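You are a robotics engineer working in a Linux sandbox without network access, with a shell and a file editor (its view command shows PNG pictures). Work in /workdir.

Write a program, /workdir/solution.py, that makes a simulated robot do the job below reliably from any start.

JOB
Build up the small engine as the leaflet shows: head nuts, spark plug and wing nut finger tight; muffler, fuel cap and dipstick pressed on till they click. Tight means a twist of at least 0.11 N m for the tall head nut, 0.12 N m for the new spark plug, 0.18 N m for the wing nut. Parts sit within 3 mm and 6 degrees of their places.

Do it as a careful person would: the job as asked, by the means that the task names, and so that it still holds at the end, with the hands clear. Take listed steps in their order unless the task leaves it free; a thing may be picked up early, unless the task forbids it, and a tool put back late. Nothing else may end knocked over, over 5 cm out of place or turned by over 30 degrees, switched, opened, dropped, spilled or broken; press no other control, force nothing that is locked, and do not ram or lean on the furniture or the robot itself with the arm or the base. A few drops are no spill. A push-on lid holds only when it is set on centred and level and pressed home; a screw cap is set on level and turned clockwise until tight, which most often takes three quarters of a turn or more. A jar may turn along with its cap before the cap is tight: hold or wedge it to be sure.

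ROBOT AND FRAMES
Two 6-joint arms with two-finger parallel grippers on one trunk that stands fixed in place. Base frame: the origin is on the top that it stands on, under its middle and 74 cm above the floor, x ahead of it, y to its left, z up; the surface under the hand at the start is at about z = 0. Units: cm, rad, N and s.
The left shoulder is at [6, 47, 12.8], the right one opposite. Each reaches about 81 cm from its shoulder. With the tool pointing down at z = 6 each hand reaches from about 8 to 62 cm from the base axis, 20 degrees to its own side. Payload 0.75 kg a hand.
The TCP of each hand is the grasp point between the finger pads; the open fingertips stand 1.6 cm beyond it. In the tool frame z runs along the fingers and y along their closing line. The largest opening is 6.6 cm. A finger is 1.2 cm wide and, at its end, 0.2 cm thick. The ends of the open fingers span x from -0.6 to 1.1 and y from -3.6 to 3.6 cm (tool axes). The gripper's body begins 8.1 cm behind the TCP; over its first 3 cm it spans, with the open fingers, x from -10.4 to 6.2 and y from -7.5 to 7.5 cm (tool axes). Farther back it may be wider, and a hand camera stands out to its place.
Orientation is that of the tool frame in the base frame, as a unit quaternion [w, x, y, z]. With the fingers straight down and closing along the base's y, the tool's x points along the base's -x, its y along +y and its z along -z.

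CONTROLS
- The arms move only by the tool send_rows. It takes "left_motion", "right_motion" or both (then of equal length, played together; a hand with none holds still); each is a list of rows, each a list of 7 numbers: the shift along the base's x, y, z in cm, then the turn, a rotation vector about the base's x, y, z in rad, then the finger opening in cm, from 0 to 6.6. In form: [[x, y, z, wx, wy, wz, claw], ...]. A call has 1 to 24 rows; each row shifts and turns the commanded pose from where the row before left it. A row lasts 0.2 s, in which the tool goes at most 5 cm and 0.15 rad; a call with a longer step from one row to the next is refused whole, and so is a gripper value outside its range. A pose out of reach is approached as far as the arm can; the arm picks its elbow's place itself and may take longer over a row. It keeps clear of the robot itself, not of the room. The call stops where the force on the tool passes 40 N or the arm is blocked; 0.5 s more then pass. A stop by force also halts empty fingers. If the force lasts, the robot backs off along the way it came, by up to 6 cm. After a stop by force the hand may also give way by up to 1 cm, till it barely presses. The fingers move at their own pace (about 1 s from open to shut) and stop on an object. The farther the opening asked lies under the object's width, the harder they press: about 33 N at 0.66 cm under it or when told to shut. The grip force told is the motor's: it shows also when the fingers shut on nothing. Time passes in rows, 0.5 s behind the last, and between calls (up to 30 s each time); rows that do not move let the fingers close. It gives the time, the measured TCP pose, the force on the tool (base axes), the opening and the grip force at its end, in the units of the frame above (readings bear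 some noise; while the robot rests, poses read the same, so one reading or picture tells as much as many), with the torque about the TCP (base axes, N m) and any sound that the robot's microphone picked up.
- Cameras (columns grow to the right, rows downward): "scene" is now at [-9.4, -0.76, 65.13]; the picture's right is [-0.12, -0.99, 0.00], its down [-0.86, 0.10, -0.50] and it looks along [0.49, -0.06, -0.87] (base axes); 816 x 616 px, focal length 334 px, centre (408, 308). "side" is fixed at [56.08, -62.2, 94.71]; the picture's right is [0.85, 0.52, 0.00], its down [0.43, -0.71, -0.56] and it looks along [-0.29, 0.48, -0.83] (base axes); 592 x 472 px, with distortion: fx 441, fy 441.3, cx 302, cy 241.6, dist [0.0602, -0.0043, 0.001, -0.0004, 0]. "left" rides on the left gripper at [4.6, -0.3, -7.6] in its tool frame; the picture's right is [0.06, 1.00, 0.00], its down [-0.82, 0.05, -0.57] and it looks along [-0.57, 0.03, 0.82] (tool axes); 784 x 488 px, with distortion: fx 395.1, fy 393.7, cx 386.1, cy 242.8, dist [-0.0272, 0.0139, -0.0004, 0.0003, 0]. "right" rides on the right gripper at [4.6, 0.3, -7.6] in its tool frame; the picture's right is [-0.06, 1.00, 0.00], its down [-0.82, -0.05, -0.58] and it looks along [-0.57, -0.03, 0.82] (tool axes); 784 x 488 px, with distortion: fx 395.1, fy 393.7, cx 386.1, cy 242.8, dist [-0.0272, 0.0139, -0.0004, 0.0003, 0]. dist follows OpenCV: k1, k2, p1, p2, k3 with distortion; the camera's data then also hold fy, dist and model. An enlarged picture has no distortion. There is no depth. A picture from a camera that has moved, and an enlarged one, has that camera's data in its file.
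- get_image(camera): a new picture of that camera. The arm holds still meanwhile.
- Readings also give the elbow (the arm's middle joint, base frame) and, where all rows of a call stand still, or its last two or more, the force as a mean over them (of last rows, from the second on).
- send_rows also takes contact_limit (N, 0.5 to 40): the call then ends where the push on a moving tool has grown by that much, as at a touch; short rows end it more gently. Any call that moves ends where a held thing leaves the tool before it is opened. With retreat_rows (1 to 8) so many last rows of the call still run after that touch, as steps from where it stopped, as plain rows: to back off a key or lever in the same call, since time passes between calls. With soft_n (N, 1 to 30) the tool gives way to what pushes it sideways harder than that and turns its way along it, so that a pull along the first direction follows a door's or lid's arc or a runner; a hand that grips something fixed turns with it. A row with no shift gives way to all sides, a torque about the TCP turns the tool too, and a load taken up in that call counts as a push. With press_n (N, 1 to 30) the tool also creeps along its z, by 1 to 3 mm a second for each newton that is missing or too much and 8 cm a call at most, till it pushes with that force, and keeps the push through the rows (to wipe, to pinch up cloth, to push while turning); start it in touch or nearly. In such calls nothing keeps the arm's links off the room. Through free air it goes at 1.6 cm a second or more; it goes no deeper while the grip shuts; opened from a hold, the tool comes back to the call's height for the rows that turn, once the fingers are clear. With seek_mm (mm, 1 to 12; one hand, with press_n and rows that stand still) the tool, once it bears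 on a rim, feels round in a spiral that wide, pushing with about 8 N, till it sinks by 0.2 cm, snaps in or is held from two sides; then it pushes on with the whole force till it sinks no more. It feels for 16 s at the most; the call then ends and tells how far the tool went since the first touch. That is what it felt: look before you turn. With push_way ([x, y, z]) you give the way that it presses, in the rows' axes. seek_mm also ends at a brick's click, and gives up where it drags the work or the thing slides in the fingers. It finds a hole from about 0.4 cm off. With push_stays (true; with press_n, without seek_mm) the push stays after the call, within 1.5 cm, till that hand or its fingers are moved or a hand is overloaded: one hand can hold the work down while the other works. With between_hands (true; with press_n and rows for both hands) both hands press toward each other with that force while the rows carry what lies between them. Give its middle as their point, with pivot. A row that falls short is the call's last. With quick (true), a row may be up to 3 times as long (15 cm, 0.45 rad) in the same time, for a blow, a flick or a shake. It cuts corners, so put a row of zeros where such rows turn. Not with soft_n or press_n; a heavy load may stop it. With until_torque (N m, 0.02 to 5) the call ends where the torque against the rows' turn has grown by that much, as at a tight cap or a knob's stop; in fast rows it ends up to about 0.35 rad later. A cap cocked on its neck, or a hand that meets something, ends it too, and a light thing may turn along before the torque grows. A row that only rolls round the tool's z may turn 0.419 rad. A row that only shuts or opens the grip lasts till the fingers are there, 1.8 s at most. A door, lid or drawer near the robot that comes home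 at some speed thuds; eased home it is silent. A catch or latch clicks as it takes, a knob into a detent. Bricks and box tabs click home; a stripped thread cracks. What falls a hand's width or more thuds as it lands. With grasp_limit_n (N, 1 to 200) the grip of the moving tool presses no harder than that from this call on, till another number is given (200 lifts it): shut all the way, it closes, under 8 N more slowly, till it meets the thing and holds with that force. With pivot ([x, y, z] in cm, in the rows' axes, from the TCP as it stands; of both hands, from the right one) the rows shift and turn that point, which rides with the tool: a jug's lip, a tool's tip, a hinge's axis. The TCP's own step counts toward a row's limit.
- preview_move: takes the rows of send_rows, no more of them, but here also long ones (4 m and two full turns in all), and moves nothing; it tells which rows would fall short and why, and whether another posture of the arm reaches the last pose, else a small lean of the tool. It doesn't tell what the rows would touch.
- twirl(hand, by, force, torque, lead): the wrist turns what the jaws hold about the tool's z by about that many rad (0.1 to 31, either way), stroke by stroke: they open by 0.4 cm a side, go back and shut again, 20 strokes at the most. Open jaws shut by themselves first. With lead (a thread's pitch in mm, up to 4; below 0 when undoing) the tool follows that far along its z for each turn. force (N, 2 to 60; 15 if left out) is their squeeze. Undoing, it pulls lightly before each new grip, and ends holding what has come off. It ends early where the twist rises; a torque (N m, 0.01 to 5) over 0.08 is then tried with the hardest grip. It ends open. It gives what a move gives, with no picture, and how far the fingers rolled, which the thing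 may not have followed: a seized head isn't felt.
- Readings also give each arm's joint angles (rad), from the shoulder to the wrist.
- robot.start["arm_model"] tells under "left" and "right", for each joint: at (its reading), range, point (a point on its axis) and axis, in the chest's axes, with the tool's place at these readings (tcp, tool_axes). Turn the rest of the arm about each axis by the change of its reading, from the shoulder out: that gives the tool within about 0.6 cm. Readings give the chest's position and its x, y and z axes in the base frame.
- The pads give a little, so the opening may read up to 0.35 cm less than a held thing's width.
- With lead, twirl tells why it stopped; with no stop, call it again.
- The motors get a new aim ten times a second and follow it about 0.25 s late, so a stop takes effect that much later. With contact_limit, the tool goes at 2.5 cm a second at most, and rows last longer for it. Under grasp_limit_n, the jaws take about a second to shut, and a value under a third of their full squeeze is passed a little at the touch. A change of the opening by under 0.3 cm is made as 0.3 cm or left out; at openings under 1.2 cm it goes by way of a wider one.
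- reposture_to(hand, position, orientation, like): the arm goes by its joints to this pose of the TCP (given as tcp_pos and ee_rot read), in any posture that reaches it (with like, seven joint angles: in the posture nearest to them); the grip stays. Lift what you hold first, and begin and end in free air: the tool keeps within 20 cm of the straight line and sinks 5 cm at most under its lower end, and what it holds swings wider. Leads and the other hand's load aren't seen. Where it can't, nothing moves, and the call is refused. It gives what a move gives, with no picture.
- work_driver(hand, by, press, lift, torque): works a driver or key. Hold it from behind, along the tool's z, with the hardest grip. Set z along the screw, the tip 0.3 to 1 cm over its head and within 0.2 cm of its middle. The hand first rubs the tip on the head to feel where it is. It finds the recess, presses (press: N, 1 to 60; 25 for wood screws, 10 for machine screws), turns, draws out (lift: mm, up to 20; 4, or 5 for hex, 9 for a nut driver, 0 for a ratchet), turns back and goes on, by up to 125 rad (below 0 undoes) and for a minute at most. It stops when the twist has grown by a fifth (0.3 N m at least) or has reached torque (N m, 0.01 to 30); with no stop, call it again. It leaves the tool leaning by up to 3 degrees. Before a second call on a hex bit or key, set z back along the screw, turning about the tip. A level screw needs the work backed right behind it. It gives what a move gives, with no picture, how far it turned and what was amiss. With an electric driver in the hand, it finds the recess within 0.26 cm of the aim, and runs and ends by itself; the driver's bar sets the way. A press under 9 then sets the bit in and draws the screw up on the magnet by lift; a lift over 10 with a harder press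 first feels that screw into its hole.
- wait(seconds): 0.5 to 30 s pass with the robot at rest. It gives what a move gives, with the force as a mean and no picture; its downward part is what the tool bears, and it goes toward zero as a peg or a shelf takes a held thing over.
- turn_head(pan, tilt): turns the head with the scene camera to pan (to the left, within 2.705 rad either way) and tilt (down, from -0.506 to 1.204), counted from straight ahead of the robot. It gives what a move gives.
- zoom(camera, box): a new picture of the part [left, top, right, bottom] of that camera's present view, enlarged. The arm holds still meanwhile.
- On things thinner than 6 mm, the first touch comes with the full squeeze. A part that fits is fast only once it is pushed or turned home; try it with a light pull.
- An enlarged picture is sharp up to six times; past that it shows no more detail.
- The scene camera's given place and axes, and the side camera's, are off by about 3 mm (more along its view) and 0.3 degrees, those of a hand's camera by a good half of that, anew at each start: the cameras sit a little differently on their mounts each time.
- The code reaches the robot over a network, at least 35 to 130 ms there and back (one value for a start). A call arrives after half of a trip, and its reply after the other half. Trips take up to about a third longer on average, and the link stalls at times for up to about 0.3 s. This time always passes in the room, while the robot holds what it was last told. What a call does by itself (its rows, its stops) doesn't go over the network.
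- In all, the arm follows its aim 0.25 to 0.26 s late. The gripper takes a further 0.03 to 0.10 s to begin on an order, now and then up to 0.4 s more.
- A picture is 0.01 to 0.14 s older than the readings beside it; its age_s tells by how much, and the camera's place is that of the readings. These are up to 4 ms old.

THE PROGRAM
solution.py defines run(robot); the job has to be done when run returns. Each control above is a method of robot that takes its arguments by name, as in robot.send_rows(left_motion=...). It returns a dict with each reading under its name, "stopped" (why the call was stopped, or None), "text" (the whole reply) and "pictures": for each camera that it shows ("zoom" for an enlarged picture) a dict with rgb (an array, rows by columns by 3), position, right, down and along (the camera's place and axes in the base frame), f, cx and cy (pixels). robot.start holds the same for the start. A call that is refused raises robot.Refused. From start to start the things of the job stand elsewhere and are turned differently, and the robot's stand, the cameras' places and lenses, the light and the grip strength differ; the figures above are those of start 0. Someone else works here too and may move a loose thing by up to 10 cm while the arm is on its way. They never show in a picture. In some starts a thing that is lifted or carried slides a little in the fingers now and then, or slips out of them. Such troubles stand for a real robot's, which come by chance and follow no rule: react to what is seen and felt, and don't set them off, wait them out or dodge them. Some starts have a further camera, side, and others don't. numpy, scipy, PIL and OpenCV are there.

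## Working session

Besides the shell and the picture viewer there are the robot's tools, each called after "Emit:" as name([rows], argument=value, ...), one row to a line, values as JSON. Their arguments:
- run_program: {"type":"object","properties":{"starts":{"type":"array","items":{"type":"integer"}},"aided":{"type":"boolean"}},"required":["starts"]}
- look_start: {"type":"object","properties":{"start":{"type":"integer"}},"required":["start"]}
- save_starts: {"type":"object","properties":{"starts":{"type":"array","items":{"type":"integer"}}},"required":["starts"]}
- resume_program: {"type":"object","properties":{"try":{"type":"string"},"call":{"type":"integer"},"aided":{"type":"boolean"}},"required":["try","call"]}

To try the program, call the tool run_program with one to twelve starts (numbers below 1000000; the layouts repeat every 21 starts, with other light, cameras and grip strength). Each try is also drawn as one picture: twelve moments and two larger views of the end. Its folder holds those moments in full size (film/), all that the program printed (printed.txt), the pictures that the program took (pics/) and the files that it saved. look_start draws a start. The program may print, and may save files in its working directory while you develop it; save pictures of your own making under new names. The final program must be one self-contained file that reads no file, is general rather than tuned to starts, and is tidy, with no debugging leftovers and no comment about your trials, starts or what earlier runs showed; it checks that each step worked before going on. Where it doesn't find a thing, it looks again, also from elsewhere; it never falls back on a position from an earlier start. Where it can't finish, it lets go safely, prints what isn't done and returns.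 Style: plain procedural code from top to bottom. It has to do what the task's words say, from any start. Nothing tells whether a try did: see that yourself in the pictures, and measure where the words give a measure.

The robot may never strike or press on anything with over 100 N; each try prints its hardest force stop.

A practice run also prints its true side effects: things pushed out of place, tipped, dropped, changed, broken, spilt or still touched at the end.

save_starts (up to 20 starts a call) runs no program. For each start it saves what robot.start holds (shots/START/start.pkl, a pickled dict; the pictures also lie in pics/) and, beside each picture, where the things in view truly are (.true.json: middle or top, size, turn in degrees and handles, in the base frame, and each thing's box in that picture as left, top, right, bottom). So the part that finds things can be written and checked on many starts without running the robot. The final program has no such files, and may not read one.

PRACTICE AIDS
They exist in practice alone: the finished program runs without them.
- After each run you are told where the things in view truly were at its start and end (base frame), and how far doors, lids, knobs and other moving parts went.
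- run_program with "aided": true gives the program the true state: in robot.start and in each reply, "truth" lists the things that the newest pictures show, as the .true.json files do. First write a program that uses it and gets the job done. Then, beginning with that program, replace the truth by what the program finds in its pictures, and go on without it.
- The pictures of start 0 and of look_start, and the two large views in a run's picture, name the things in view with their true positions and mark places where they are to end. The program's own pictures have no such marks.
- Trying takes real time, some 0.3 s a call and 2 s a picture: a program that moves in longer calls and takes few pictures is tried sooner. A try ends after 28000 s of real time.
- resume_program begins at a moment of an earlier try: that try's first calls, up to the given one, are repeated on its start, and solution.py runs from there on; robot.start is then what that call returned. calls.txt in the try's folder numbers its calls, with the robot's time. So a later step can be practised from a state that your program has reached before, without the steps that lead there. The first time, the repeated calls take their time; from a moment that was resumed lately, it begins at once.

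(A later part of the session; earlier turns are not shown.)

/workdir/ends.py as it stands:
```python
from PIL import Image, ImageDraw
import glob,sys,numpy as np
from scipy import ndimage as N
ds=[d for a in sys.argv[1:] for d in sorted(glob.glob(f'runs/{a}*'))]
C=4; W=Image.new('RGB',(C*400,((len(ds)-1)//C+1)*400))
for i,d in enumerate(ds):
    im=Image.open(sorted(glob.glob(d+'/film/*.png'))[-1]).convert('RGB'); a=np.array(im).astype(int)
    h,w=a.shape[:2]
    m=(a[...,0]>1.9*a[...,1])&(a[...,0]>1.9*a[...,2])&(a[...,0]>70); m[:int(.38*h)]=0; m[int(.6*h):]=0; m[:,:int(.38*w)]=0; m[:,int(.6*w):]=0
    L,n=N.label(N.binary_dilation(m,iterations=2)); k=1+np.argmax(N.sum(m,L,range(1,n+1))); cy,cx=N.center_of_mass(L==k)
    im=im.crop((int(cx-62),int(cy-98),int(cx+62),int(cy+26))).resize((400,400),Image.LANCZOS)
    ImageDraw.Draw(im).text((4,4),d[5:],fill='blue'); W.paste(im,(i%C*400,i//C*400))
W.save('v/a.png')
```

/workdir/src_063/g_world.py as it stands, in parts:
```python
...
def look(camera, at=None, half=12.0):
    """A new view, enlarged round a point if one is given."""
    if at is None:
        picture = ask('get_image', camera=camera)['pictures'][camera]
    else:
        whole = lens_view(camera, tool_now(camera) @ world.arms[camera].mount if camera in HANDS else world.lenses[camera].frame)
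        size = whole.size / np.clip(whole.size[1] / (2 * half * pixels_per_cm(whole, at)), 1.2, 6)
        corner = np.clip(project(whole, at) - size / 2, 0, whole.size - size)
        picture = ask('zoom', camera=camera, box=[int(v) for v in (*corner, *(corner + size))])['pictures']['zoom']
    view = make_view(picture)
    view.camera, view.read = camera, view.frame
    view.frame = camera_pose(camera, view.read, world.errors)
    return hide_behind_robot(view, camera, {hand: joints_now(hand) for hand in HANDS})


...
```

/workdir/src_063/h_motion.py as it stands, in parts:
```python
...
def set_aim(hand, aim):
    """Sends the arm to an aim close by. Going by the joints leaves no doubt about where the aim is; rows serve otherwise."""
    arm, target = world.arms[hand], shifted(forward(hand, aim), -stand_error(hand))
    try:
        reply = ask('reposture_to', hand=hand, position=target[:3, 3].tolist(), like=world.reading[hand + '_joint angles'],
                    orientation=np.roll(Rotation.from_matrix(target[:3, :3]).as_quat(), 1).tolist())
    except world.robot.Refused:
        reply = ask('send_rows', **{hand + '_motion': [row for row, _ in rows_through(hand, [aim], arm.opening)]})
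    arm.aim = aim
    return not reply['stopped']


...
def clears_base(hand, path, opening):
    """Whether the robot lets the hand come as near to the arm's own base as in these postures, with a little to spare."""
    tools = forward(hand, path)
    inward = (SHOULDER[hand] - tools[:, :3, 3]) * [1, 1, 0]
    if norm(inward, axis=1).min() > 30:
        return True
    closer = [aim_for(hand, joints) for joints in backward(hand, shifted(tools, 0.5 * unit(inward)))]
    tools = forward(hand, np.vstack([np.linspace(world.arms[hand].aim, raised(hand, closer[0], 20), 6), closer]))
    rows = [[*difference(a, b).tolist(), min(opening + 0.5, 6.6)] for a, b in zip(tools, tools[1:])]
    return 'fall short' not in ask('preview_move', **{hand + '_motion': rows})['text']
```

Emit:
run_program(starts=[340,321,323,324,325,327,328,330,331,332,333,334])

```text
start 340: the program ran to its end; ended at 1762 s after 1358 calls; force stops 0; side effects: none; picture: runs/063_start340/film.png
truly, at the start (base frame, cm): intake valve middle [20.2, 2.6, 0.7], turned -116.0 degrees; exhaust valve middle [30.1, -23.7, 0.7], turned -9.0 degrees; dowel sleeve middle [52.4, 10.3, 0.7], turned 146.0 degrees; dowel sleeve middle [49.1, 18.8, 0.7], turned -106.0 degrees; copper head gasket middle [36.3, 32.3, 1.3], turned -71.0 degrees; cylinder head middle [44.8, 51.6, 1.5], turned -86.0 degrees; air cleaner pan middle [35.1, -40.4, 0.7], turned -125.0 degrees; pleated element middle [20.8, -26.3, 1.8], turned 33.0 degrees; air cleaner lid middle [19.5, -16.0, 0.6], turned 137.0 degrees; tank strainer middle [14.9, 34.8, 1.6], turned 54.0 degrees; tall head nut middle [46.6, 6.6, 0.9], turned 46.0 degrees; tall head nut middle [10.8, -17.1, 0.9], turned 73.0 degrees; tall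 head nut middle [13.7, -4.7, 0.9], turned -88.0 degrees; tall head nut middle [47.3, -2.0, 0.9], turned -111.0 degrees; new spark plug middle [46.2, -24.1, 6.4], turned -80.0 degrees; wing nut middle [28.2, -16.0, 0.8], turned -71.0 degrees
truly, at the end (base frame, cm): intake valve middle [30.4, 4.9, 12.5], turned -32.0 degrees; exhaust valve middle [33.6, 4.9, 12.5], turned 120.0 degrees; dowel sleeve middle [29.0, 11.5, 16.0], turned 132.0 degrees; dowel sleeve middle [35.6, 3.5, 16.0], turned -166.0 degrees; copper head gasket middle [32.1, 7.5, 16.1], turned -90.0 degrees; cylinder head middle [32.1, 7.5, 17.7], turned -90.0 degrees; air cleaner pan middle [29.0, -2.9, 15.7], turned -65.0 degrees; pleated element middle [29.0, -3.0, 17.1], turned 32.0 degrees; air cleaner lid middle [29.0, -3.0, 18.6], turned 91.0 degrees; tank strainer middle [33.1, 18.7, 14.3], turned 60.0 degrees; tall head nut middle [35.0, 11.5, 19.6], turned 69.0 degrees; tall head nut middle [29.0, 11.5, 19.6], turned -131.0 degrees; tall head nut middle [35.6, 3.5, 19.6], turned -57.0 degrees; tall head nut middle [28.4, 3.5, 19.6], turned -146.0 degrees; new spark plug middle [32.1, 6.3, 21.6], turned 103.0 degrees; wing nut middle [29.0, -3.0, 20.2], turned 126.0 degrees
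trouble: the dowel sleeve cannot be taken
trouble: the dowel sleeve cannot be taken
the engine is built

start 321: the program ran to its end; ended at 909 s after 811 calls; force stops 3, the hardest at 49 N; side effects: sv head is still touched; picture: runs/063_start321/film.png
truly, at the start (base frame, cm): intake valve middle [34.3, -23.5, 0.7], turned -171.0 degrees; exhaust valve middle [42.2, -7.1, 0.7], turned -113.0 degrees; dowel sleeve middle [12.1, 4.5, 0.7], turned 107.0 degrees; dowel sleeve middle [15.3, 22.7, 0.7], turned -72.0 degrees; copper head gasket middle [40.6, 30.6, 1.3], turned -71.0 degrees; cylinder head middle [23.9, 27.5, 1.5], turned -75.0 degrees; air cleaner pan middle [51.2, 0.2, 0.7], turned 20.0 degrees; pleated element middle [15.9, -15.8, 1.8], turned 127.0 degrees; air cleaner lid middle [24.4, -38.9, 0.6], turned 0.0 degrees; tank strainer middle [9.2, 30.8, 1.6], turned 27.0 degrees; tall head nut middle [45.8, 8.5, 0.9], turned -170.0 degrees; tall head nut middle [11.3, 14.0, 0.9], turned 95.0 degrees; tall head nut middle [30.1, -17.6, 0.9], turned -116.0 degrees; tall head nut middle [41.1, -0.5, 0.9], turned -160.0 degrees; new spark plug middle [40.9, -29.5, 6.4], turned -88.0 degrees; wing nut middle [24.9, -18.4, 0.8], turned -117.0 degrees
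truly, at the end (base frame, cm): intake valve middle [25.4, -0.1, 12.5], turned -124.0 degrees; exhaust valve middle [28.6, -0.1, 12.5], turned 89.0 degrees; dowel sleeve middle [30.6, -1.5, 16.0], turned 63.0 degrees; dowel sleeve middle [24.0, 6.5, 16.0], turned -44.0 degrees; copper head gasket middle [27.1, 2.6, 16.1], turned -90.0 degrees; cylinder head middle [19.1, 46.4, 27.3], turned -88.0 degrees; air cleaner pan middle [51.2, 0.2, 0.7], turned 20.0 degrees; pleated element middle [15.9, -15.8, 1.8], turned 127.0 degrees; air cleaner lid middle [24.4, -38.9, 0.6], turned 0.0 degrees; tank strainer middle [9.2, 30.8, 1.6], turned 27.0 degrees; tall head nut middle [45.8, 8.5, 0.9], turned -170.0 degrees; tall head nut middle [11.3, 14.0, 0.9], turned 95.0 degrees; tall head nut middle [30.1, -17.6, 0.9], turned -116.0 degrees; tall head nut middle [41.1, -0.5, 0.9], turned -160.0 degrees; new spark plug middle [40.9, -29.5, 6.4], turned -88.0 degrees; wing nut middle [24.9, -18.4, 0.8], turned -117.0 degrees
trouble: the fingers do not get down to the head
trouble: the head is not where it was
trouble: the arm was held up
trouble: the head is not where it was
trouble: the arm was held up
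trouble: the arm was held up
trouble: the head is not where it was
trouble: the head is not to be found
not done: head, head nut, head nut, head nut, head nut, spark plug, pan, element, lid, wing nut, strainer, fuel cap, dipstick, muffler

start 323: the program ran to its end; ended at 1892 s after 1376 calls; force stops 0; side effects: none; picture: runs/063_start323/film.png
truly, at the start (base frame, cm): intake valve middle [13.3, -19.7, 0.7], turned -132.0 degrees; exhaust valve middle [48.7, -5.1, 0.7], turned -95.0 degrees; dowel sleeve middle [25.2, 19.5, 0.7], turned -171.0 degrees; dowel sleeve middle [30.5, 9.6, 0.7], turned 62.0 degrees; copper head gasket middle [43.0, 21.4, 1.3], turned -88.0 degrees; cylinder head middle [29.2, 31.3, 1.5], turned 23.0 degrees; air cleaner pan middle [11.8, -5.1, 0.7], turned 26.0 degrees; pleated element middle [19.4, -56.7, 1.8], turned -34.0 degrees; air cleaner lid middle [31.8, -31.0, 0.6], turned -178.0 degrees; tank strainer middle [59.5, 28.9, 1.6], turned 151.0 degrees; tall head nut middle [45.2, 3.0, 0.9], turned 4.0 degrees; tall head nut middle [37.8, -26.1, 0.9], turned 75.0 degrees; tall head nut middle [38.6, -37.4, 0.9], turned -157.0 degrees; tall head nut middle [11.8, -33.2, 0.9], turned 72.0 degrees; new spark plug middle [45.5, -42.1, 6.4], turned -97.0 degrees; wing nut middle [35.7, -20.4, 0.7], turned 98.0 degrees
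truly, at the end (base frame, cm): intake valve middle [30.4, -10.1, 12.5], turned -97.0 degrees; exhaust valve middle [33.6, -10.1, 12.5], turned 85.0 degrees; copper head gasket middle [32.0, -7.4, 16.1], turned -90.0 degrees; cylinder head middle [32.0, -7.5, 17.6], turned -90.0 degrees; air cleaner pan middle [29.0, -17.9, 15.7], turned -34.0 degrees; pleated element middle [29.0, -18.0, 17.1], turned 26.0 degrees; air cleaner lid middle [28.9, -18.0, 18.6], turned -148.0 degrees; tank strainer middle [33.1, 3.8, 14.3], turned 100.0 degrees; tall head nut middle [35.0, -3.5, 19.6], turned 44.0 degrees; tall head nut middle [35.6, -11.5, 19.6], turned -50.0 degrees; tall head nut middle [29.0, -3.5, 19.6], turned 141.0 degrees; tall head nut middle [28.4, -11.5, 19.6], turned -16.0 degrees; new spark plug middle [32.0, -8.7, 21.6], turned -109.0 degrees; wing nut middle [29.0, -18.0, 20.2], turned -112.0 degrees; muffler middle [38.6, -16.3, 16.6], turned -15.0 degrees; fuel cap middle [33.2, 3.7, 15.5], turned -3.0 degrees
trouble: the head nut is not where it was
trouble: the wing nut had to be shoved
trouble: the fingers do not get down to the wing nut
the engine is built

start 324: the program ran to its end; ended at 1796 s after 1320 calls; force stops 0; side effects: none; picture: runs/063_start324/film.png
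truly, at the start (base frame, cm): intake valve middle [20.5, 2.5, 0.7], turned 168.0 degrees; exhaust valve middle [43.6, -38.4, 0.7], turned -153.0 degrees; dowel sleeve middle [26.1, 43.2, 0.7], turned 97.0 degrees; dowel sleeve middle [29.8, 51.4, 0.7], turned 131.0 degrees; copper head gasket middle [53.1, 19.5, 1.3], turned -66.0 degrees; cylinder head middle [11.5, 16.0, 1.5], turned -108.0 degrees; air cleaner pan middle [30.1, -15.3, 0.7], turned -118.0 degrees; pleated element middle [6.5, -17.6, 1.8], turned -23.0 degrees; air cleaner lid middle [31.8, -32.3, 0.6], turned 116.0 degrees; tank strainer middle [31.0, 24.3, 1.6], turned -111.0 degrees; tall head nut middle [22.2, -0.3, 0.9], turned -103.0 degrees; tall head nut middle [34.2, -22.9, 0.9], turned 84.0 degrees; tall head nut middle [8.6, -10.2, 0.9], turned -71.0 degrees; tall head nut middle [13.6, -28.4, 0.9], turned 3.0 degrees; new spark plug middle [44.1, -23.2, 6.4], turned -80.0 degrees; wing nut middle [21.4, -31.5, 0.8], turned -148.0 degrees
truly, at the end (base frame, cm): intake valve middle [30.4, -0.1, 12.5], turned 21.0 degrees; exhaust valve middle [33.6, -0.1, 12.5], turned 74.0 degrees; dowel sleeve middle [29.0, 6.5, 16.0], turned 43.0 degrees; dowel sleeve middle [35.6, -1.5, 16.0], turned -5.0 degrees; copper head gasket middle [32.0, 2.5, 16.1], turned -90.0 degrees; cylinder head middle [32.0, 2.4, 17.7], turned -90.0 degrees; air cleaner pan middle [29.0, -8.0, 15.7], turned 17.0 degrees; pleated element middle [29.0, -8.1, 17.1], turned -53.0 degrees; air cleaner lid middle [29.0, -8.1, 18.6], turned 176.0 degrees; tall head nut middle [28.4, -1.5, 19.6], turned -90.0 degrees; tall head nut middle [35.6, -1.5, 19.6], turned -28.0 degrees; tall head nut middle [35.0, 6.5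, 19.6], turned 47.0 degrees; tall head nut middle [29.0, 6.5, 19.6], turned -73.0 degrees; new spark plug middle [32.0, 1.2, 21.6], turned 142.0 degrees; wing nut middle [29.0, -8.0, 20.2], turned 138.0 degrees; muffler middle [38.6, -6.3, 16.6], turned 115.0 degrees
the engine is built

start 325: the program ran to its end; ended at 1741 s after 1287 calls; force stops 0; side effects: none; picture: runs/063_start325/film.png
truly, at the start (base frame, cm): intake valve middle [19.4, -37.7, 0.7], turned -166.0 degrees; exhaust valve middle [45.0, -52.9, 0.7], turned -43.0 degrees; dowel sleeve middle [45.2, 19.1, 0.7], turned -98.0 degrees; dowel sleeve middle [17.2, 8.1, 0.7], turned 148.0 degrees; copper head gasket middle [53.2, 17.8, 1.3], turned -94.0 degrees; cylinder head middle [11.3, 28.4, 1.5], turned -78.0 degrees; air cleaner pan middle [21.3, -24.8, 0.7], turned 11.0 degrees; pleated element middle [15.1, -1.9, 1.8], turned 98.0 degrees; air cleaner lid middle [24.7, -54.4, 0.6], turned -37.0 degrees; tank strainer middle [10.9, 10.0, 1.6], turned 144.0 degrees; tall head nut middle [9.4, -16.5, 0.9], turned -29.0 degrees; tall head nut middle [10.9, -22.7, 0.9], turned 33.0 degrees; tall head nut middle [29.2, -29.4, 0.9], turned 159.0 degrees; tall head nut middle [30.8, -24.6, 0.9], turned 27.0 degrees; new spark plug middle [43.5, -36.4, 6.4], turned -77.0 degrees; wing nut middle [28.8, -43.7, 0.8], turned -83.0 degrees
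truly, at the end (base frame, cm): intake valve middle [30.4, -10.1, 12.5], turned -87.0 degrees; exhaust valve middle [33.6, -10.1, 12.5], turned 78.0 degrees; dowel sleeve middle [35.6, -11.5, 16.0], turned -164.0 degrees; dowel sleeve middle [29.0, -3.5, 16.0], turned 90.0 degrees; copper head gasket middle [31.9, -7.5, 16.1], turned -90.0 degrees; cylinder head middle [32.0, -7.6, 17.6], turned -90.0 degrees; air cleaner pan middle [29.1, -18.0, 15.7], turned -4.0 degrees; pleated element middle [29.1, -18.0, 17.1], turned 23.0 degrees; air cleaner lid middle [29.0, -18.0, 18.6], turned -23.0 degrees; tank strainer middle [33.1, 3.8, 14.3], turned 168.0 degrees; tall head nut middle [29.0, -3.5, 19.6], turned -37.0 degrees; tall head nut middle [35.6, -11.5, 19.6], turned -63.0 degrees; tall head nut middle [35.0, -3.5, 19.6], turned -124.0 degrees; tall head nut middle [28.4, -11.5, 19.6], turned -105.0 degrees; new spark plug middle [32.0, -8.8, 21.6], turned 38.0 degrees; wing nut middle [29.0, -18.0, 20.2], turned -142.0 degrees
the engine is built

start 327: the program ran to its end; ended at 1602 s after 1238 calls; force stops 0; side effects: none; picture: runs/063_start327/film.png
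truly, at the start (base frame, cm): intake valve middle [21.0, -22.6, 0.7], turned 64.0 degrees; exhaust valve middle [42.2, 8.1, 0.7], turned -21.0 degrees; dowel sleeve middle [4.3, 33.9, 0.7], turned -112.0 degrees; copper head gasket middle [49.9, 20.0, 1.3], turned -101.0 degrees; cylinder head middle [22.0, 27.8, 1.5], turned 64.0 degrees; air cleaner pan middle [5.9, -13.7, 0.7], turned 75.0 degrees; pleated element middle [25.1, -32.1, 1.8], turned -109.0 degrees; air cleaner lid middle [8.4, -28.2, 0.6], turned 54.0 degrees; tank strainer middle [46.5, 44.7, 1.6], turned 127.0 degrees; tall head nut middle [39.9, -7.3, 0.9], turned -114.0 degrees; tall head nut middle [32.6, -29.2, 0.9], turned -65.0 degrees; tall head nut middle [35.7, -47.7, 0.9], turned -126.0 degrees; tall head nut middle [19.5, -39.4, 0.9], turned 97.0 degrees; new spark plug middle [41.2, -28.0, 6.4], turned -92.0 degrees; wing nut middle [16.1, -5.4, 0.8], turned -26.0 degrees; muffler middle [21.2, 43.9, 2.1], turned -166.0 degrees
truly, at the end (base frame, cm): intake valve middle [25.4, -0.1, 12.5], turned -87.0 degrees; exhaust valve middle [28.6, -0.1, 12.5], turned 79.0 degrees; dowel sleeve middle [30.6, -1.5, 16.0], turned 65.0 degrees; copper head gasket middle [26.9, 2.4, 16.1], turned -90.0 degrees; cylinder head middle [26.9, 2.4, 17.6], turned -90.0 degrees; air cleaner pan middle [24.0, -8.0, 15.7], turned 75.0 degrees; pleated element middle [24.0, -8.0, 17.1], turned -94.0 degrees; air cleaner lid middle [24.0, -7.9, 18.6], turned 84.0 degrees; tank strainer middle [28.2, 13.8, 14.3], turned 72.0 degrees; tall head nut middle [30.6, -1.5, 19.6], turned -58.0 degrees; tall head nut middle [23.4, -1.5, 19.6], turned 178.0 degrees; tall head nut middle [24.0, 6.5, 19.6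], turned -153.0 degrees; tall head nut middle [30.0, 6.5, 19.6], turned -57.0 degrees; new spark plug middle [26.9, 1.2, 21.6], turned 13.0 degrees; wing nut middle [24.0, -8.0, 20.2], turned -105.0 degrees; muffler middle [33.6, -6.3, 16.6], turned 45.0 degrees
the engine is built

start 328: the program ran to its end; ended at 1779 s after 1366 calls; force stops 0; side effects: none; picture: runs/063_start328/film.png
truly, at the start (base frame, cm): intake valve middle [29.5, -38.0, 0.7], turned -165.0 degrees; exhaust valve middle [40.8, -20.6, 0.6], turned -166.0 degrees; dowel sleeve middle [40.4, 30.3, 0.7], turned -18.0 degrees; dowel sleeve middle [21.5, 23.2, 0.7], turned -163.0 degrees; copper head gasket middle [52.9, 28.7, 1.3], turned -102.0 degrees; cylinder head middle [31.9, 26.2, 1.5], turned -172.0 degrees; air cleaner pan middle [48.0, 10.3, 0.7], turned 113.0 degrees; pleated element middle [9.9, -7.1, 1.8], turned 104.0 degrees; air cleaner lid middle [38.6, -44.5, 0.6], turned -42.0 degrees; tank strainer middle [10.0, 26.2, 1.6], turned 76.0 degrees; tall head nut middle [32.9, -14.4, 0.9], turned -150.0 degrees; tall head nut middle [18.7, -5.1, 0.9], turned -127.0 degrees; tall head nut middle [22.1, -43.1, 0.9], turned 116.0 degrees; tall head nut middle [24.2, -27.7, 0.9], turned -27.0 degrees; new spark plug middle [45.8, -21.4, 6.4], turned -93.0 degrees; wing nut middle [30.6, -22.2, 0.8], turned 131.0 degrees
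truly, at the end (base frame, cm): intake valve middle [30.4, -0.1, 12.5], turned -112.0 degrees; exhaust valve middle [33.5, -0.1, 12.5], turned 93.0 degrees; dowel sleeve middle [29.0, 6.5, 16.0], turned -99.0 degrees; dowel sleeve middle [35.6, -1.5, 16.0], turned 119.0 degrees; copper head gasket middle [32.0, 2.5, 16.1], turned -90.0 degrees; cylinder head middle [32.0, 2.5, 17.7], turned -90.0 degrees; air cleaner pan middle [29.0, -7.9, 15.7], turned 146.0 degrees; pleated element middle [29.1, -8.0, 17.1], turned 73.0 degrees; air cleaner lid middle [29.0, -7.9, 18.6], turned -82.0 degrees; tank strainer middle [33.1, 13.7, 14.3], turned 116.0 degrees; tall head nut middle [35.0, 6.5, 19.6], turned -94.0 degrees; tall head nut middle [35.6, -1.5, 19.6], turned -44.0 degrees; tall head nut middle [28.4, -1.5, 19.6], turned 169.0 degrees; tall head nut middle [29.0, 6.5, 19.6], turned -88.0 degrees; new spark plug middle [32.0, 1.3, 21.6], turned 151.0 degrees; wing nut middle [29.0, -8.0, 20.2], turned -120.0 degrees
trouble: the head is not where it was
trouble: the arm was held up
the engine is built

start 330: the program ran to its end; ended at 1930 s after 1346 calls; force stops 0; side effects: none; picture: runs/063_start330/film.png
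truly, at the start (base frame, cm): intake valve middle [29.5, -28.2, 0.7], turned -82.0 degrees; exhaust valve middle [34.3, -20.9, 0.7], turned -7.0 degrees; dowel sleeve middle [42.1, 20.8, 0.7], turned -22.0 degrees; dowel sleeve middle [19.4, 9.4, 0.7], turned 46.0 degrees; copper head gasket middle [51.2, 21.5, 1.3], turned -118.0 degrees; cylinder head middle [20.6, 28.3, 1.5], turned 12.0 degrees; air cleaner pan middle [46.6, 6.5, 0.7], turned -78.0 degrees; pleated element middle [15.8, -12.3, 1.8], turned 150.0 degrees; air cleaner lid middle [37.8, -50.6, 0.6], turned 93.0 degrees; tank strainer middle [13.9, 7.2, 1.6], turned 152.0 degrees; tall head nut middle [49.2, 0.1, 0.9], turned -25.0 degrees; tall head nut middle [17.3, -5.1, 0.9], turned -58.0 degrees; tall head nut middle [35.6, -41.1, 0.9], turned 53.0 degrees; tall head nut middle [10.7, -23.5, 0.9], turned 85.0 degrees; new spark plug middle [44.7, -31.9, 6.4], turned -90.0 degrees; wing nut middle [26.5, -22.3, 0.8], turned -34.0 degrees
truly, at the end (base frame, cm): intake valve middle [30.4, -5.1, 12.5], turned -129.0 degrees; dowel sleeve middle [29.0, 1.5, 16.0], turned -50.0 degrees; dowel sleeve middle [35.6, -6.5, 16.0], turned 165.0 degrees; copper head gasket middle [32.0, -2.6, 16.1], turned -90.0 degrees; cylinder head middle [32.0, -2.6, 17.6], turned -90.0 degrees; air cleaner pan middle [28.9, -13.0, 15.7], turned -165.0 degrees; pleated element middle [28.9, -12.9, 17.1], turned 149.0 degrees; air cleaner lid middle [28.9, -13.0, 18.6], turned -148.0 degrees; tank strainer middle [33.3, 8.8, 14.3], turned 151.0 degrees; tall head nut middle [28.4, -6.5, 19.6], turned 137.0 degrees; tall head nut middle [35.0, 1.5, 19.6], turned 33.0 degrees; tall head nut middle [35.6, -6.5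, 19.6], turned -54.0 degrees; tall head nut middle [29.0, 1.5, 19.6], turned 157.0 degrees; new spark plug middle [32.0, -3.8, 21.6], turned -111.0 degrees; wing nut middle [29.0, -13.0, 20.2], turned -129.0 degrees; muffler middle [38.6, -11.3, 16.6], turned -11.0 degrees
trouble: the intake valve is not in the hand
the engine is built

start 331: the program ran to its end; ended at 1855 s after 1343 calls; force stops 0; side effects: none; picture: runs/063_start331/film.png
truly, at the start (base frame, cm): intake valve middle [46.1, 10.3, 0.7], turned 93.0 degrees; exhaust valve middle [52.9, 4.1, 0.7], turned 133.0 degrees; dowel sleeve middle [46.4, 4.9, 0.7], turned 146.0 degrees; dowel sleeve middle [28.9, 37.5, 0.7], turned 28.0 degrees; copper head gasket middle [45.4, 28.1, 1.3], turned -118.0 degrees; cylinder head middle [30.7, 26.2, 1.5], turned -115.0 degrees; air cleaner pan middle [5.0, -17.5, 0.7], turned -29.0 degrees; pleated element middle [12.3, 8.7, 1.8], turned -67.0 degrees; air cleaner lid middle [17.6, -37.0, 0.6], turned 10.0 degrees; tank strainer middle [8.1, 26.8, 1.6], turned -83.0 degrees; tall head nut middle [22.7, -28.8, 0.9], turned -87.0 degrees; tall head nut middle [21.5, -17.2, 0.9], turned -157.0 degrees; tall head nut middle [9.1, -7.2, 0.9], turned 149.0 degrees; tall head nut middle [8.0, 1.3, 0.9], turned 159.0 degrees; new spark plug middle [45.7, -27.1, 6.4], turned -84.0 degrees; wing nut middle [34.5, -27.1, 0.8], turned 140.0 degrees
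truly, at the end (base frame, cm): intake valve middle [30.4, -0.1, 12.5], turned -28.0 degrees; exhaust valve middle [33.6, -0.1, 12.5], turned 37.0 degrees; dowel sleeve middle [35.6, -1.5, 16.0], turned -172.0 degrees; dowel sleeve middle [29.0, 6.5, 16.0], turned -15.0 degrees; copper head gasket middle [32.1, 2.5, 16.1], turned -90.0 degrees; cylinder head middle [32.0, 2.5, 17.7], turned -90.0 degrees; air cleaner pan middle [28.9, -8.0, 15.7], turned -44.0 degrees; pleated element middle [29.0, -8.0, 17.1], turned -83.0 degrees; air cleaner lid middle [29.0, -8.0, 18.6], turned -6.0 degrees; tank strainer middle [33.2, 13.8, 14.3], turned -37.0 degrees; tall head nut middle [29.0, 6.5, 19.6], turned -97.0 degrees; tall head nut middle [35.6, -1.5, 19.6], turned -40.0 degrees; tall head nut middle [35.0, 6.5, 19.6], turned 45.0 degrees; tall head nut middle [28.4, -1.5, 19.6], turned -159.0 degrees; new spark plug middle [32.0, 1.3, 21.6], turned 124.0 degrees; wing nut middle [29.0, -8.0, 20.2], turned -121.0 degrees
the engine is built

start 332: the program ran to its end; ended at 1822 s after 1293 calls; force stops 0; side effects: none; picture: runs/063_start332/film.png
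truly, at the start (base frame, cm): intake valve middle [41.7, -12.0, 0.7], turned -95.0 degrees; exhaust valve middle [35.8, -26.4, 0.7], turned -110.0 degrees; dowel sleeve middle [17.6, 35.3, 0.7], turned -100.0 degrees; dowel sleeve middle [34.7, 29.5, 0.7], turned -61.0 degrees; copper head gasket middle [46.4, 27.2, 1.3], turned -116.0 degrees; cylinder head middle [49.7, 10.3, 1.5], turned -119.0 degrees; air cleaner pan middle [25.8, -41.8, 0.7], turned 97.0 degrees; pleated element middle [45.3, -4.2, 1.8], turned -99.0 degrees; air cleaner lid middle [31.8, -19.1, 0.6], turned 87.0 degrees; tank strainer middle [10.6, 32.7, 1.6], turned -147.0 degrees; tall head nut middle [51.6, -2.3, 0.9], turned -18.0 degrees; tall head nut middle [43.5, -41.2, 0.9], turned 127.0 degrees; tall head nut middle [27.7, -25.5, 0.9], turned 34.0 degrees; tall head nut middle [20.8, -11.7, 0.9], turned 1.0 degrees; new spark plug middle [45.4, -29.0, 6.4], turned -96.0 degrees; wing nut middle [23.4, -20.3, 0.8], turned 114.0 degrees
truly, at the end (base frame, cm): intake valve middle [30.4, -0.1, 12.5], turned -40.0 degrees; exhaust valve middle [33.6, -0.1, 12.5], turned 83.0 degrees; dowel sleeve middle [35.6, -1.5, 16.0], turned 100.0 degrees; dowel sleeve middle [29.0, 6.5, 16.0], turned -90.0 degrees; copper head gasket middle [32.0, 2.4, 16.1], turned -90.0 degrees; cylinder head middle [32.0, 2.4, 17.6], turned -90.0 degrees; air cleaner pan middle [29.0, -8.0, 15.7], turned 157.0 degrees; pleated element middle [29.0, -7.9, 17.1], turned -159.0 degrees; air cleaner lid middle [29.0, -8.0, 18.6], turned 101.0 degrees; tank strainer middle [33.2, 13.7, 14.3], turned -165.0 degrees; tall head nut middle [28.4, -1.5, 19.6], turned 148.0 degrees; tall head nut middle [35.6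, -1.5, 19.6], turned -47.0 degrees; tall head nut middle [29.0, 6.5, 19.6], turned -157.0 degrees; tall head nut middle [35.0, 6.5, 19.6], turned -131.0 degrees; new spark plug middle [32.0, 1.2, 21.6], turned 164.0 degrees; wing nut middle [29.0, -8.0, 20.2], turned -105.0 degrees
the engine is built

start 333: the program ran to its end; ended at 1816 s after 1305 calls; force stops 0; side effects: none; picture: runs/063_start333/film.png
truly, at the start (base frame, cm): intake valve middle [38.4, -45.1, 0.7], turned 172.0 degrees; exhaust valve middle [26.7, -15.4, 0.7], turned -20.0 degrees; dowel sleeve middle [52.7, 36.3, 0.7], turned 9.0 degrees; dowel sleeve middle [6.7, 31.7, 0.7], turned -83.0 degrees; copper head gasket middle [48.9, 26.5, 1.3], turned -120.0 degrees; cylinder head middle [12.0, 14.2, 1.5], turned -65.0 degrees; air cleaner pan middle [17.3, 0.7, 0.7], turned -64.0 degrees; pleated element middle [10.3, -19.8, 1.8], turned -86.0 degrees; air cleaner lid middle [26.4, -36.7, 0.6], turned 104.0 degrees; tank strainer middle [13.0, 31.1, 1.6], turned 111.0 degrees; tall head nut middle [32.2, -43.6, 0.9], turned -180.0 degrees; tall head nut middle [33.0, -22.9, 0.9], turned 65.0 degrees; tall head nut middle [13.2, -10.0, 0.9], turned 31.0 degrees; tall head nut middle [18.5, -6.6, 0.9], turned 7.0 degrees; new spark plug middle [43.5, -30.5, 6.4], turned -85.0 degrees; wing nut middle [5.5, -35.0, 0.8], turned 141.0 degrees
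truly, at the end (base frame, cm): intake valve middle [30.4, -0.1, 12.5], turned -98.0 degrees; dowel sleeve middle [35.6, -1.5, 16.0], turned -167.0 degrees; copper head gasket middle [32.1, 2.4, 16.1], turned -90.0 degrees; cylinder head middle [32.0, 2.4, 17.6], turned -90.0 degrees; air cleaner pan middle [29.0, -8.0, 15.7], turned -49.0 degrees; pleated element middle [29.0, -8.0, 17.1], turned -101.0 degrees; air cleaner lid middle [28.9, -8.0, 18.6], turned 119.0 degrees; tank strainer middle [33.2, 13.6, 14.3], turned 110.0 degrees; tall head nut middle [35.6, -1.5, 19.6], turned -49.0 degrees; tall head nut middle [28.4, -1.5, 19.6], turned 118.0 degrees; tall head nut middle [29.0, 6.5, 19.6], turned 166.0 degrees; tall head nut middle [35.0, 6.5, 19.6], turned 29.0 degrees; new spark plug middle [32.0, 1.2, 21.6], turned 140.0 degrees; wing nut middle [29.0, -8.0, 20.2], turned 150.0 degrees; muffler middle [38.6, -6.3, 16.6], turned 165.0 degrees; fuel cap middle [33.2, 13.7, 15.5], turned -178.0 degrees
trouble: the wing nut had to be shoved
trouble: the wing nut had to be shoved
trouble: the arm was held up
the engine is built

start 334: the program ran to its end; ended at 1904 s after 1365 calls; force stops 0; side effects: none; picture: runs/063_start334/film.png
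truly, at the start (base frame, cm): intake valve middle [37.0, -36.8, 0.7], turned 136.0 degrees; exhaust valve middle [43.7, 15.6, 0.7], turned -35.0 degrees; dowel sleeve middle [13.9, 19.4, 0.7], turned -62.0 degrees; copper head gasket middle [33.3, 35.4, 1.3], turned -85.0 degrees; cylinder head middle [43.8, 50.3, 1.5], turned 113.0 degrees; air cleaner pan middle [26.7, -23.6, 0.7], turned 78.0 degrees; pleated element middle [0.5, -10.1, 1.8], turned -36.0 degrees; air cleaner lid middle [39.4, -4.2, 0.6], turned -138.0 degrees; tank strainer middle [31.7, 49.8, 1.6], turned -89.0 degrees; tall head nut middle [14.5, 2.4, 0.9], turned -165.0 degrees; tall head nut middle [11.4, 7.4, 0.9], turned -149.0 degrees; tall head nut middle [32.5, -5.9, 0.9], turned 37.0 degrees; tall head nut middle [31.6, -33.8, 0.9], turned -102.0 degrees; new spark plug middle [39.0, -22.9, 6.4], turned -90.0 degrees; wing nut middle [10.3, -4.1, 0.8], turned -53.0 degrees; muffler middle [48.0, 32.1, 2.1], turned -86.0 degrees
truly, at the end (base frame, cm): intake valve middle [25.4, 4.9, 12.5], turned -91.0 degrees; exhaust valve middle [28.6, 4.9, 12.5], turned 80.0 degrees; dowel sleeve middle [24.0, 11.5, 16.0], turned 57.0 degrees; copper head gasket middle [27.0, 7.5, 16.1], turned -90.0 degrees; cylinder head middle [27.0, 7.4, 17.6], turned -90.0 degrees; air cleaner pan middle [24.0, -3.0, 15.7], turned 109.0 degrees; pleated element middle [24.0, -2.9, 17.1], turned -96.0 degrees; air cleaner lid middle [23.9, -3.0, 18.6], turned -78.0 degrees; tank strainer middle [28.1, 18.6, 14.3], turned -119.0 degrees; tall head nut middle [30.6, 3.5, 19.6], turned 15.0 degrees; tall head nut middle [23.4, 3.5, 19.6], turned -173.0 degrees; tall head nut middle [30.0, 11.5, 19.6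], turned -45.0 degrees; tall head nut middle [24.0, 11.5, 19.6], turned -104.0 degrees; new spark plug middle [27.0, 6.2, 21.6], turned 106.0 degrees; wing nut middle [24.0, -3.0, 20.2], turned -124.0 degrees; muffler middle [33.6, -1.3, 16.6], turned 45.0 degrees
trouble: the head nut is not in the hand
the engine is built
```

```bash
cd /workdir; awk '{k=$4; if(k!=p){ if(p!="") printf "%s x%d | ", p, n; printf "%s@%d ", $1,$2; n=0}; n++; p=k} END{print p, n}' runs/063_start321/calls.txt | tr '|' '\n' | awk -F'[@ ]+' '$2>=330 && $2<620' | tr '\n' '|' | sed 's/send_rows/rows/g; s/preview_move/pv/g; s/get_image/img/g; s/reposture_to/REP/g' | cut -c1-3500; echo; ls runs/063_start321/pics | grep png | grep -v zoom | sort -n | awk -F_ '$1>=330' | tr '\n' ' '
```

```text
 332@408 rows x5 | 337@419 pv x1 | 338@425 rows x2 | 340@427 img x2 | 342@427 zoom x1 | 343@433 rows x2 | 345@435 img x1 | 346@435 zoom x27 | 373@455 pv x3 | 376@461 rows x1 | 377@461 img x1 | 378@461 zoom x7 | 385@462 pv x3 | 388@464 rows x1 | 389@464 img x1 | 390@464 zoom x15 | 405@467 pv x6 | 411@472 rows x1 | 412@472 img x1 | 413@472 zoom x3 | 416@473 pv x3 | 419@476 rows x1 | 420@476 img x1 | 421@477 zoom x1 | 422@477 pv x4 | 426@481 rows x2 | 428@483 img x1 | 429@483 zoom x2 | 431@484 pv x2 | 433@488 rows x1 | 434@488 img x1 | 435@488 zoom x2 | 437@489 pv x4 | 441@495 rows x2 | 443@497 img x1 | 444@497 zoom x3 | 447@499 pv x8 | 455@503 rows x2 | 457@507 img x1 | 458@507 zoom x4 | 462@508 pv x6 | 468@514 rows x2 | 470@516 img x1 | 471@517 zoom x2 | 473@517 pv x3 | 476@521 rows x2 | 478@524 img x1 | 479@524 zoom x8 | 487@528 rows x2 | 489@532 img x1 | 490@532 zoom x2 | 492@566 rows x3 | 495@575 REP x1 | 496@579 rows x2 | 498@585 img x2 | 500@590 rows x1 | 501@591 img x1 | 502@591 zoom x28 | 530@615 pv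 x4 | 534@621 rows x1 | 535@621 img x1 | 536@621 zoom x7 | 543@623 pv x4 | 547@626 rows x1 | 548@626 img x1 | 549@626 zoom x16 | 565@629 pv x6 | 571@634 rows x1 | 572@634 img x1 | 573@634 zoom x1 | 574@634 pv x5 | 579@640 rows x1 | 580@640 img x1 | 581@640 zoom x5 | 586@641 pv x8 | 594@644 rows x1 | 595@644 img x1 | 596@645 zoom x5 | 601@646 pv x3 | 604@648 rows x2 | 606@650 img x1 | 607@650 zoom x5 | 612@651 pv x3 | 615@656 rows x1 | 616@656 img x1 | 617@656 zoom x2 | 619@657 pv x6 |

342_left.png 348_left.png 354_left.png 357_left.png 376_left.png 377_left.png 381_scene.png 414_right.png 426_right.png 449_right.png 457_right.png 465_left.png 472_left.png 481_left.png 495_right.png 509_right.png 517_left.png 528_left.png 538_right.png 539_right.png 541_scene.png 575_right.png 589_right.png 613_right.png 621_right.png 636_right.png 647_left.png 658_left.png 669_right.png 677_left.png 689_left.png 696_left.png 709_right.png 710_right.png 712_scene.png 744_right.png 760_right.png 774_left.png 782_left.png 794_right.png 801_left.png 810_left.png 818_left.png 835_right.png 847_right.png 853_left.png 
```

View /workdir/runs/063_start321/film.png

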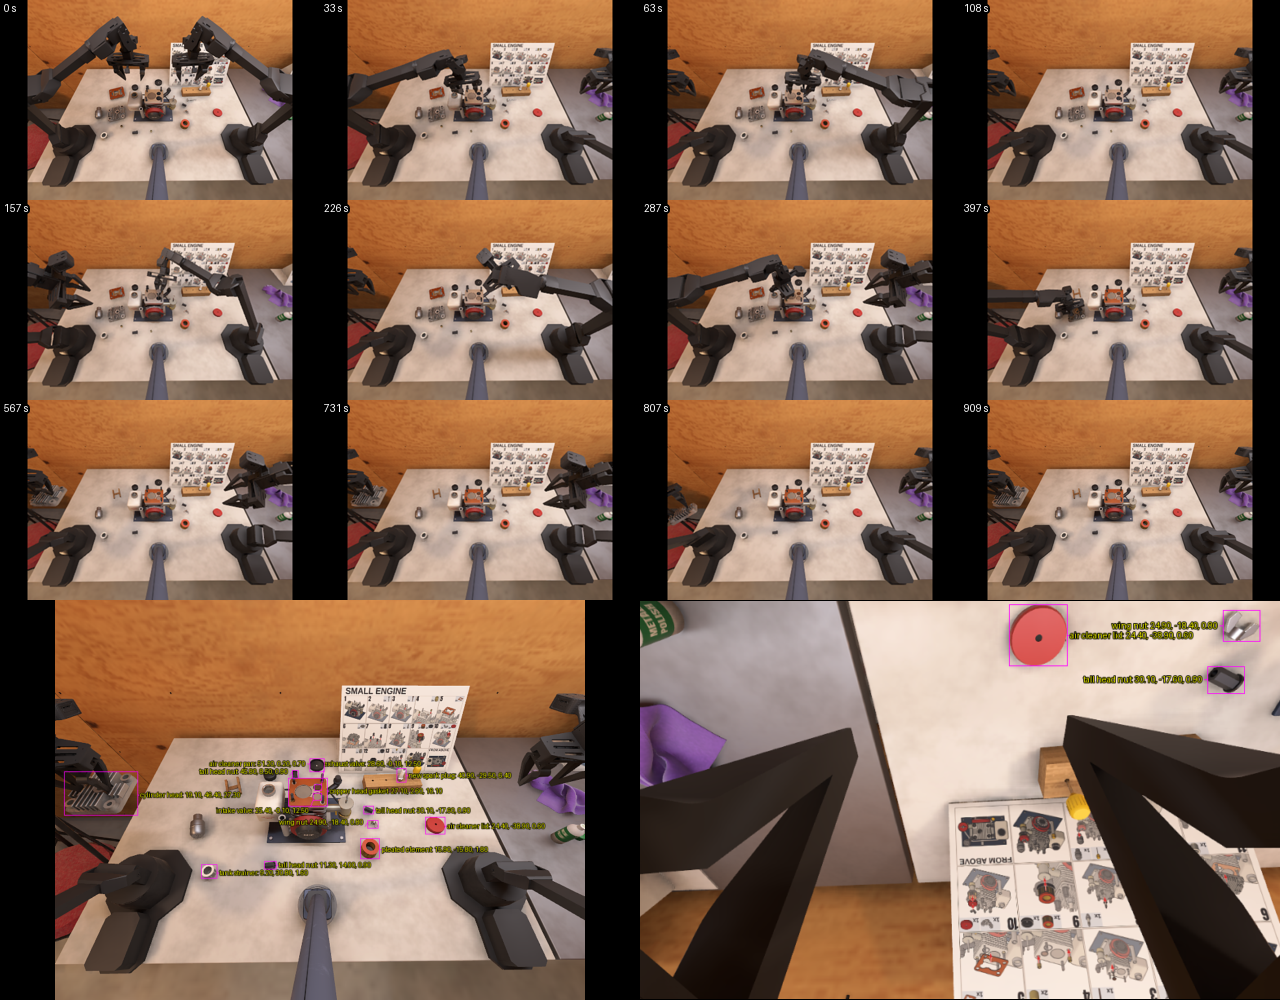

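```bash
cd /workdir; cmp solution.py solution_063.py && echo same; rm -f v/a.png; python3 ends.py 063; ls v/a.png; grep -n "def take" -A110 src/k_handling.py | head -220
```

```text
same
v/a.png
161:def take(part, plan):
162-    """Picks a part up; if it lies so that the plan no longer serves, tells so and leaves it."""
163-    hand, grasp, arm, start = plan.hand, plan.grasp, world.arms[plan.hand], part.frame
164-    park(other(hand))
165-    world.tried.append(plan.pick)
166-    travel(hand, backward(hand, backed(plan.pick, 5.5)), min(open_width(grasp) + 0.5, 6.6))
167-    views = []
168-    for back in (2.8, 0.8, 0):
169-        views.insert(0, look(hand))
170-        if not sight_part(part, start, views, 1.5):
171-            world.tried.pop()
172-            doubt(part, 'is not where it was', hand)
173-        seen = part.frame
174-        before, now = outer_points(part.name, np.array([start, seen]))[..., 2].min(1)
175-        drift = UP * min(wrapped(now - before, STAND_TOP), now)
176-        part.frame = shifted(seen, -drift)
177-        pick = carried_along(part.name, start, part.frame) @ plan.pick
178-        pick = shifted(pick, UP * max(-over_table(pick, open_width(grasp)), 0))
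179-        if norm(difference(plan.pick, pick)[2:] * [0.25, 1, 1, 1]) > 0.2:
180-            world.tried.pop()
181-            return False
182-        if back > 1 and arm_room(hand, backward(hand, line(backed(pick, 4), pick, 4)), open_width(grasp), things([part])).min() < -0.1:
183-            return False
184-        pick = shifted(pick, drift)
185-        arm.opening = open_width(grasp)
186-        glide(hand, backed(pick, back), 0.8, back > 1)
187-        settle(hand, backed(pick, back), 0.06 if grasp.sink else 0.1, UP * TIP)
188-    if grasp.sink:
189-        pick = backed(pick, -grasp.sink)
190-        set_fingers(hand, 0, grasp_limit_n=3)
191-        glide(hand, pick, 0.15, False)
192-    if (tool_now(hand) - pick)[2, 3] > 0.35 + grasp.sink / 3:
193-        raise Trouble(f'the fingers do not get down to the {part.name}')
194-    set_fingers(hand, 0, grasp_limit_n=KINDS[part.name].squeeze)
195-    lifted = shifted(tool_now(hand), UP * lift_of(part))
196-    part.hand, part.in_hand, part.seated = hand, inverse(tool_now(hand)) @ seen, False
197-    world.lifted.add(part.name)
198-    part.in_hand[1, 3] -= place(part.in_hand, grasp.at)[1]
199-    glide(hand, lifted, 0.5, False)
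200-    if (lifted - tool_now(hand))[2, 3] > 0.25:  # the load weighs the arm down
201-        settle(hand, lifted, 0.15)
202-    sight_held(part, [look(hand)])
203-    return True
204-
205-
206-def height_over(part, seat):
207-    return place(inverse(seat), (tool_now(part.hand) @ part.in_hand)[:3, 3])[2]
208-
209-
210-def has_missed(part):
211-    """Looks whether a held rod has gone down beside its tube, which is not to be felt."""
212-    views, seat = views_round(part, part.hand)
213-    sight_held(part, views)
214-    return norm((tool_now(part.hand) @ part.in_hand - seat)[:2, 3]) > 0.75
215-
216-
217-def lower_into(part, put, lowest):
218-    """Brings the held part over its seat and down to a height above it; where it catches, tries again close by."""
219-    hand, kind = part.hand, KINDS[part.name]
220-    over = tool_for(part, shifted(world.engine @ part.seat, UP * (kind.entry + 1.5)), put)
221-    travel(hand, raised(hand, backward(hand, over), 1.0))
222-    for attempt, nudge in enumerate(NUDGES):
223-        for above in (0.8, 0.25)[attempt > 0:]:
224-            views, seat = views_round(part, hand)
225-            sight_held(part, views)
226-            target = shifted(seat, (*nudge, 0))
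227-            settle(hand, tool_for(part, shifted(target, UP * (kind.entry + above)), put), 0.04 + 0.1 * above, part.in_hand[:3, 3])
228-        for height in sorted({max(kind.entry - 0.7, lowest), lowest}, reverse=True):
229-            goal, foot = tool_for(part, shifted(target, UP * height), put), part.in_hand[:3, 3]
230-            highest = max(height, kind.stop) + min(0.35, (kind.entry - kind.stop) / 2)
231-            glide(hand, goal, 0.25, False)
232-            if (height_over(part, seat) > highest
233-                    or kind.folds == 1 and norm((place(tool_now(hand), foot) - place(goal, foot))[:2]) > 0.1):
234-                settle(hand, goal, 0.12, foot)
235-            if height_over(part, seat) > highest or part.name == 'dipstick' and height > lowest and has_missed(part):
236-                break
237-        else:
238-            if part.name == 'gasket':  # on over the dowels, as far as the fingertips let it
239-                settle(hand, tool_for(part, shifted(target, UP * 0.5), put), 0.12, foot)
240-            return shifted(seat, UP * kind.stop)
241-        glide(hand, tool_for(part, shifted(target, UP * (kind.entry + 0.8)), put), 0.5, False)
242-    raise Trouble(f'the {part.name} does not go in')
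243-
244-
245-def way_back(hand):
246-    """Where the open fingers go from a part: straight back, or aslant or less far if that keeps them off something."""
247-    tool, options = tool_now(hand), []
248-    for slant, distance in product((0, -0.4, 0.4, -1, 1), (3.5, 2.3)):
249-        end = tool @ pose(distance * unit(np.array([slant, 0, -1])))
250-        path = backward(hand, line(tool, end, 8))
251-        if not slant or in_range(path).all() and end[2, 3] > tool[2, 3] - 0.5:
252-            tightness = (0.2 - arm_room(hand, path, width_now(hand), things())).clip(0).mean()
253-            options.append((distance * tightness + 0.25 * abs(slant) - 0.1 * distance, end))
254-    return min(options, key=lambda option: option[0])[1]
255-
256-
257-def let_go(part, frame):
258-    hand, opening = part.hand, min(width_now(part.hand) + 0.3 + KINDS[part.name].spread, 6.6)
259-    frame = unspun(part.name, frame, tool_now(hand) @ part.in_hand)
260-    set_fingers(hand, opening)
261-    part.hand, part.frame = None, frame
262-    if width_now(hand) < opening - 0.4:  # the fingers have wedged in a recess
263-        set_fingers(hand, width_now(hand) - 0.05)
264-        glide(hand, shifted(tool_now(hand), UP * 0.7), 0.15, False)
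265-        set_fingers(hand, opening)
266-    glide(hand, way_back(hand), 0.7)
267-
268-
269-def put_down(part, put, target):
270-    """Sets the held part on the table."""
271-    hand = part.hand
```

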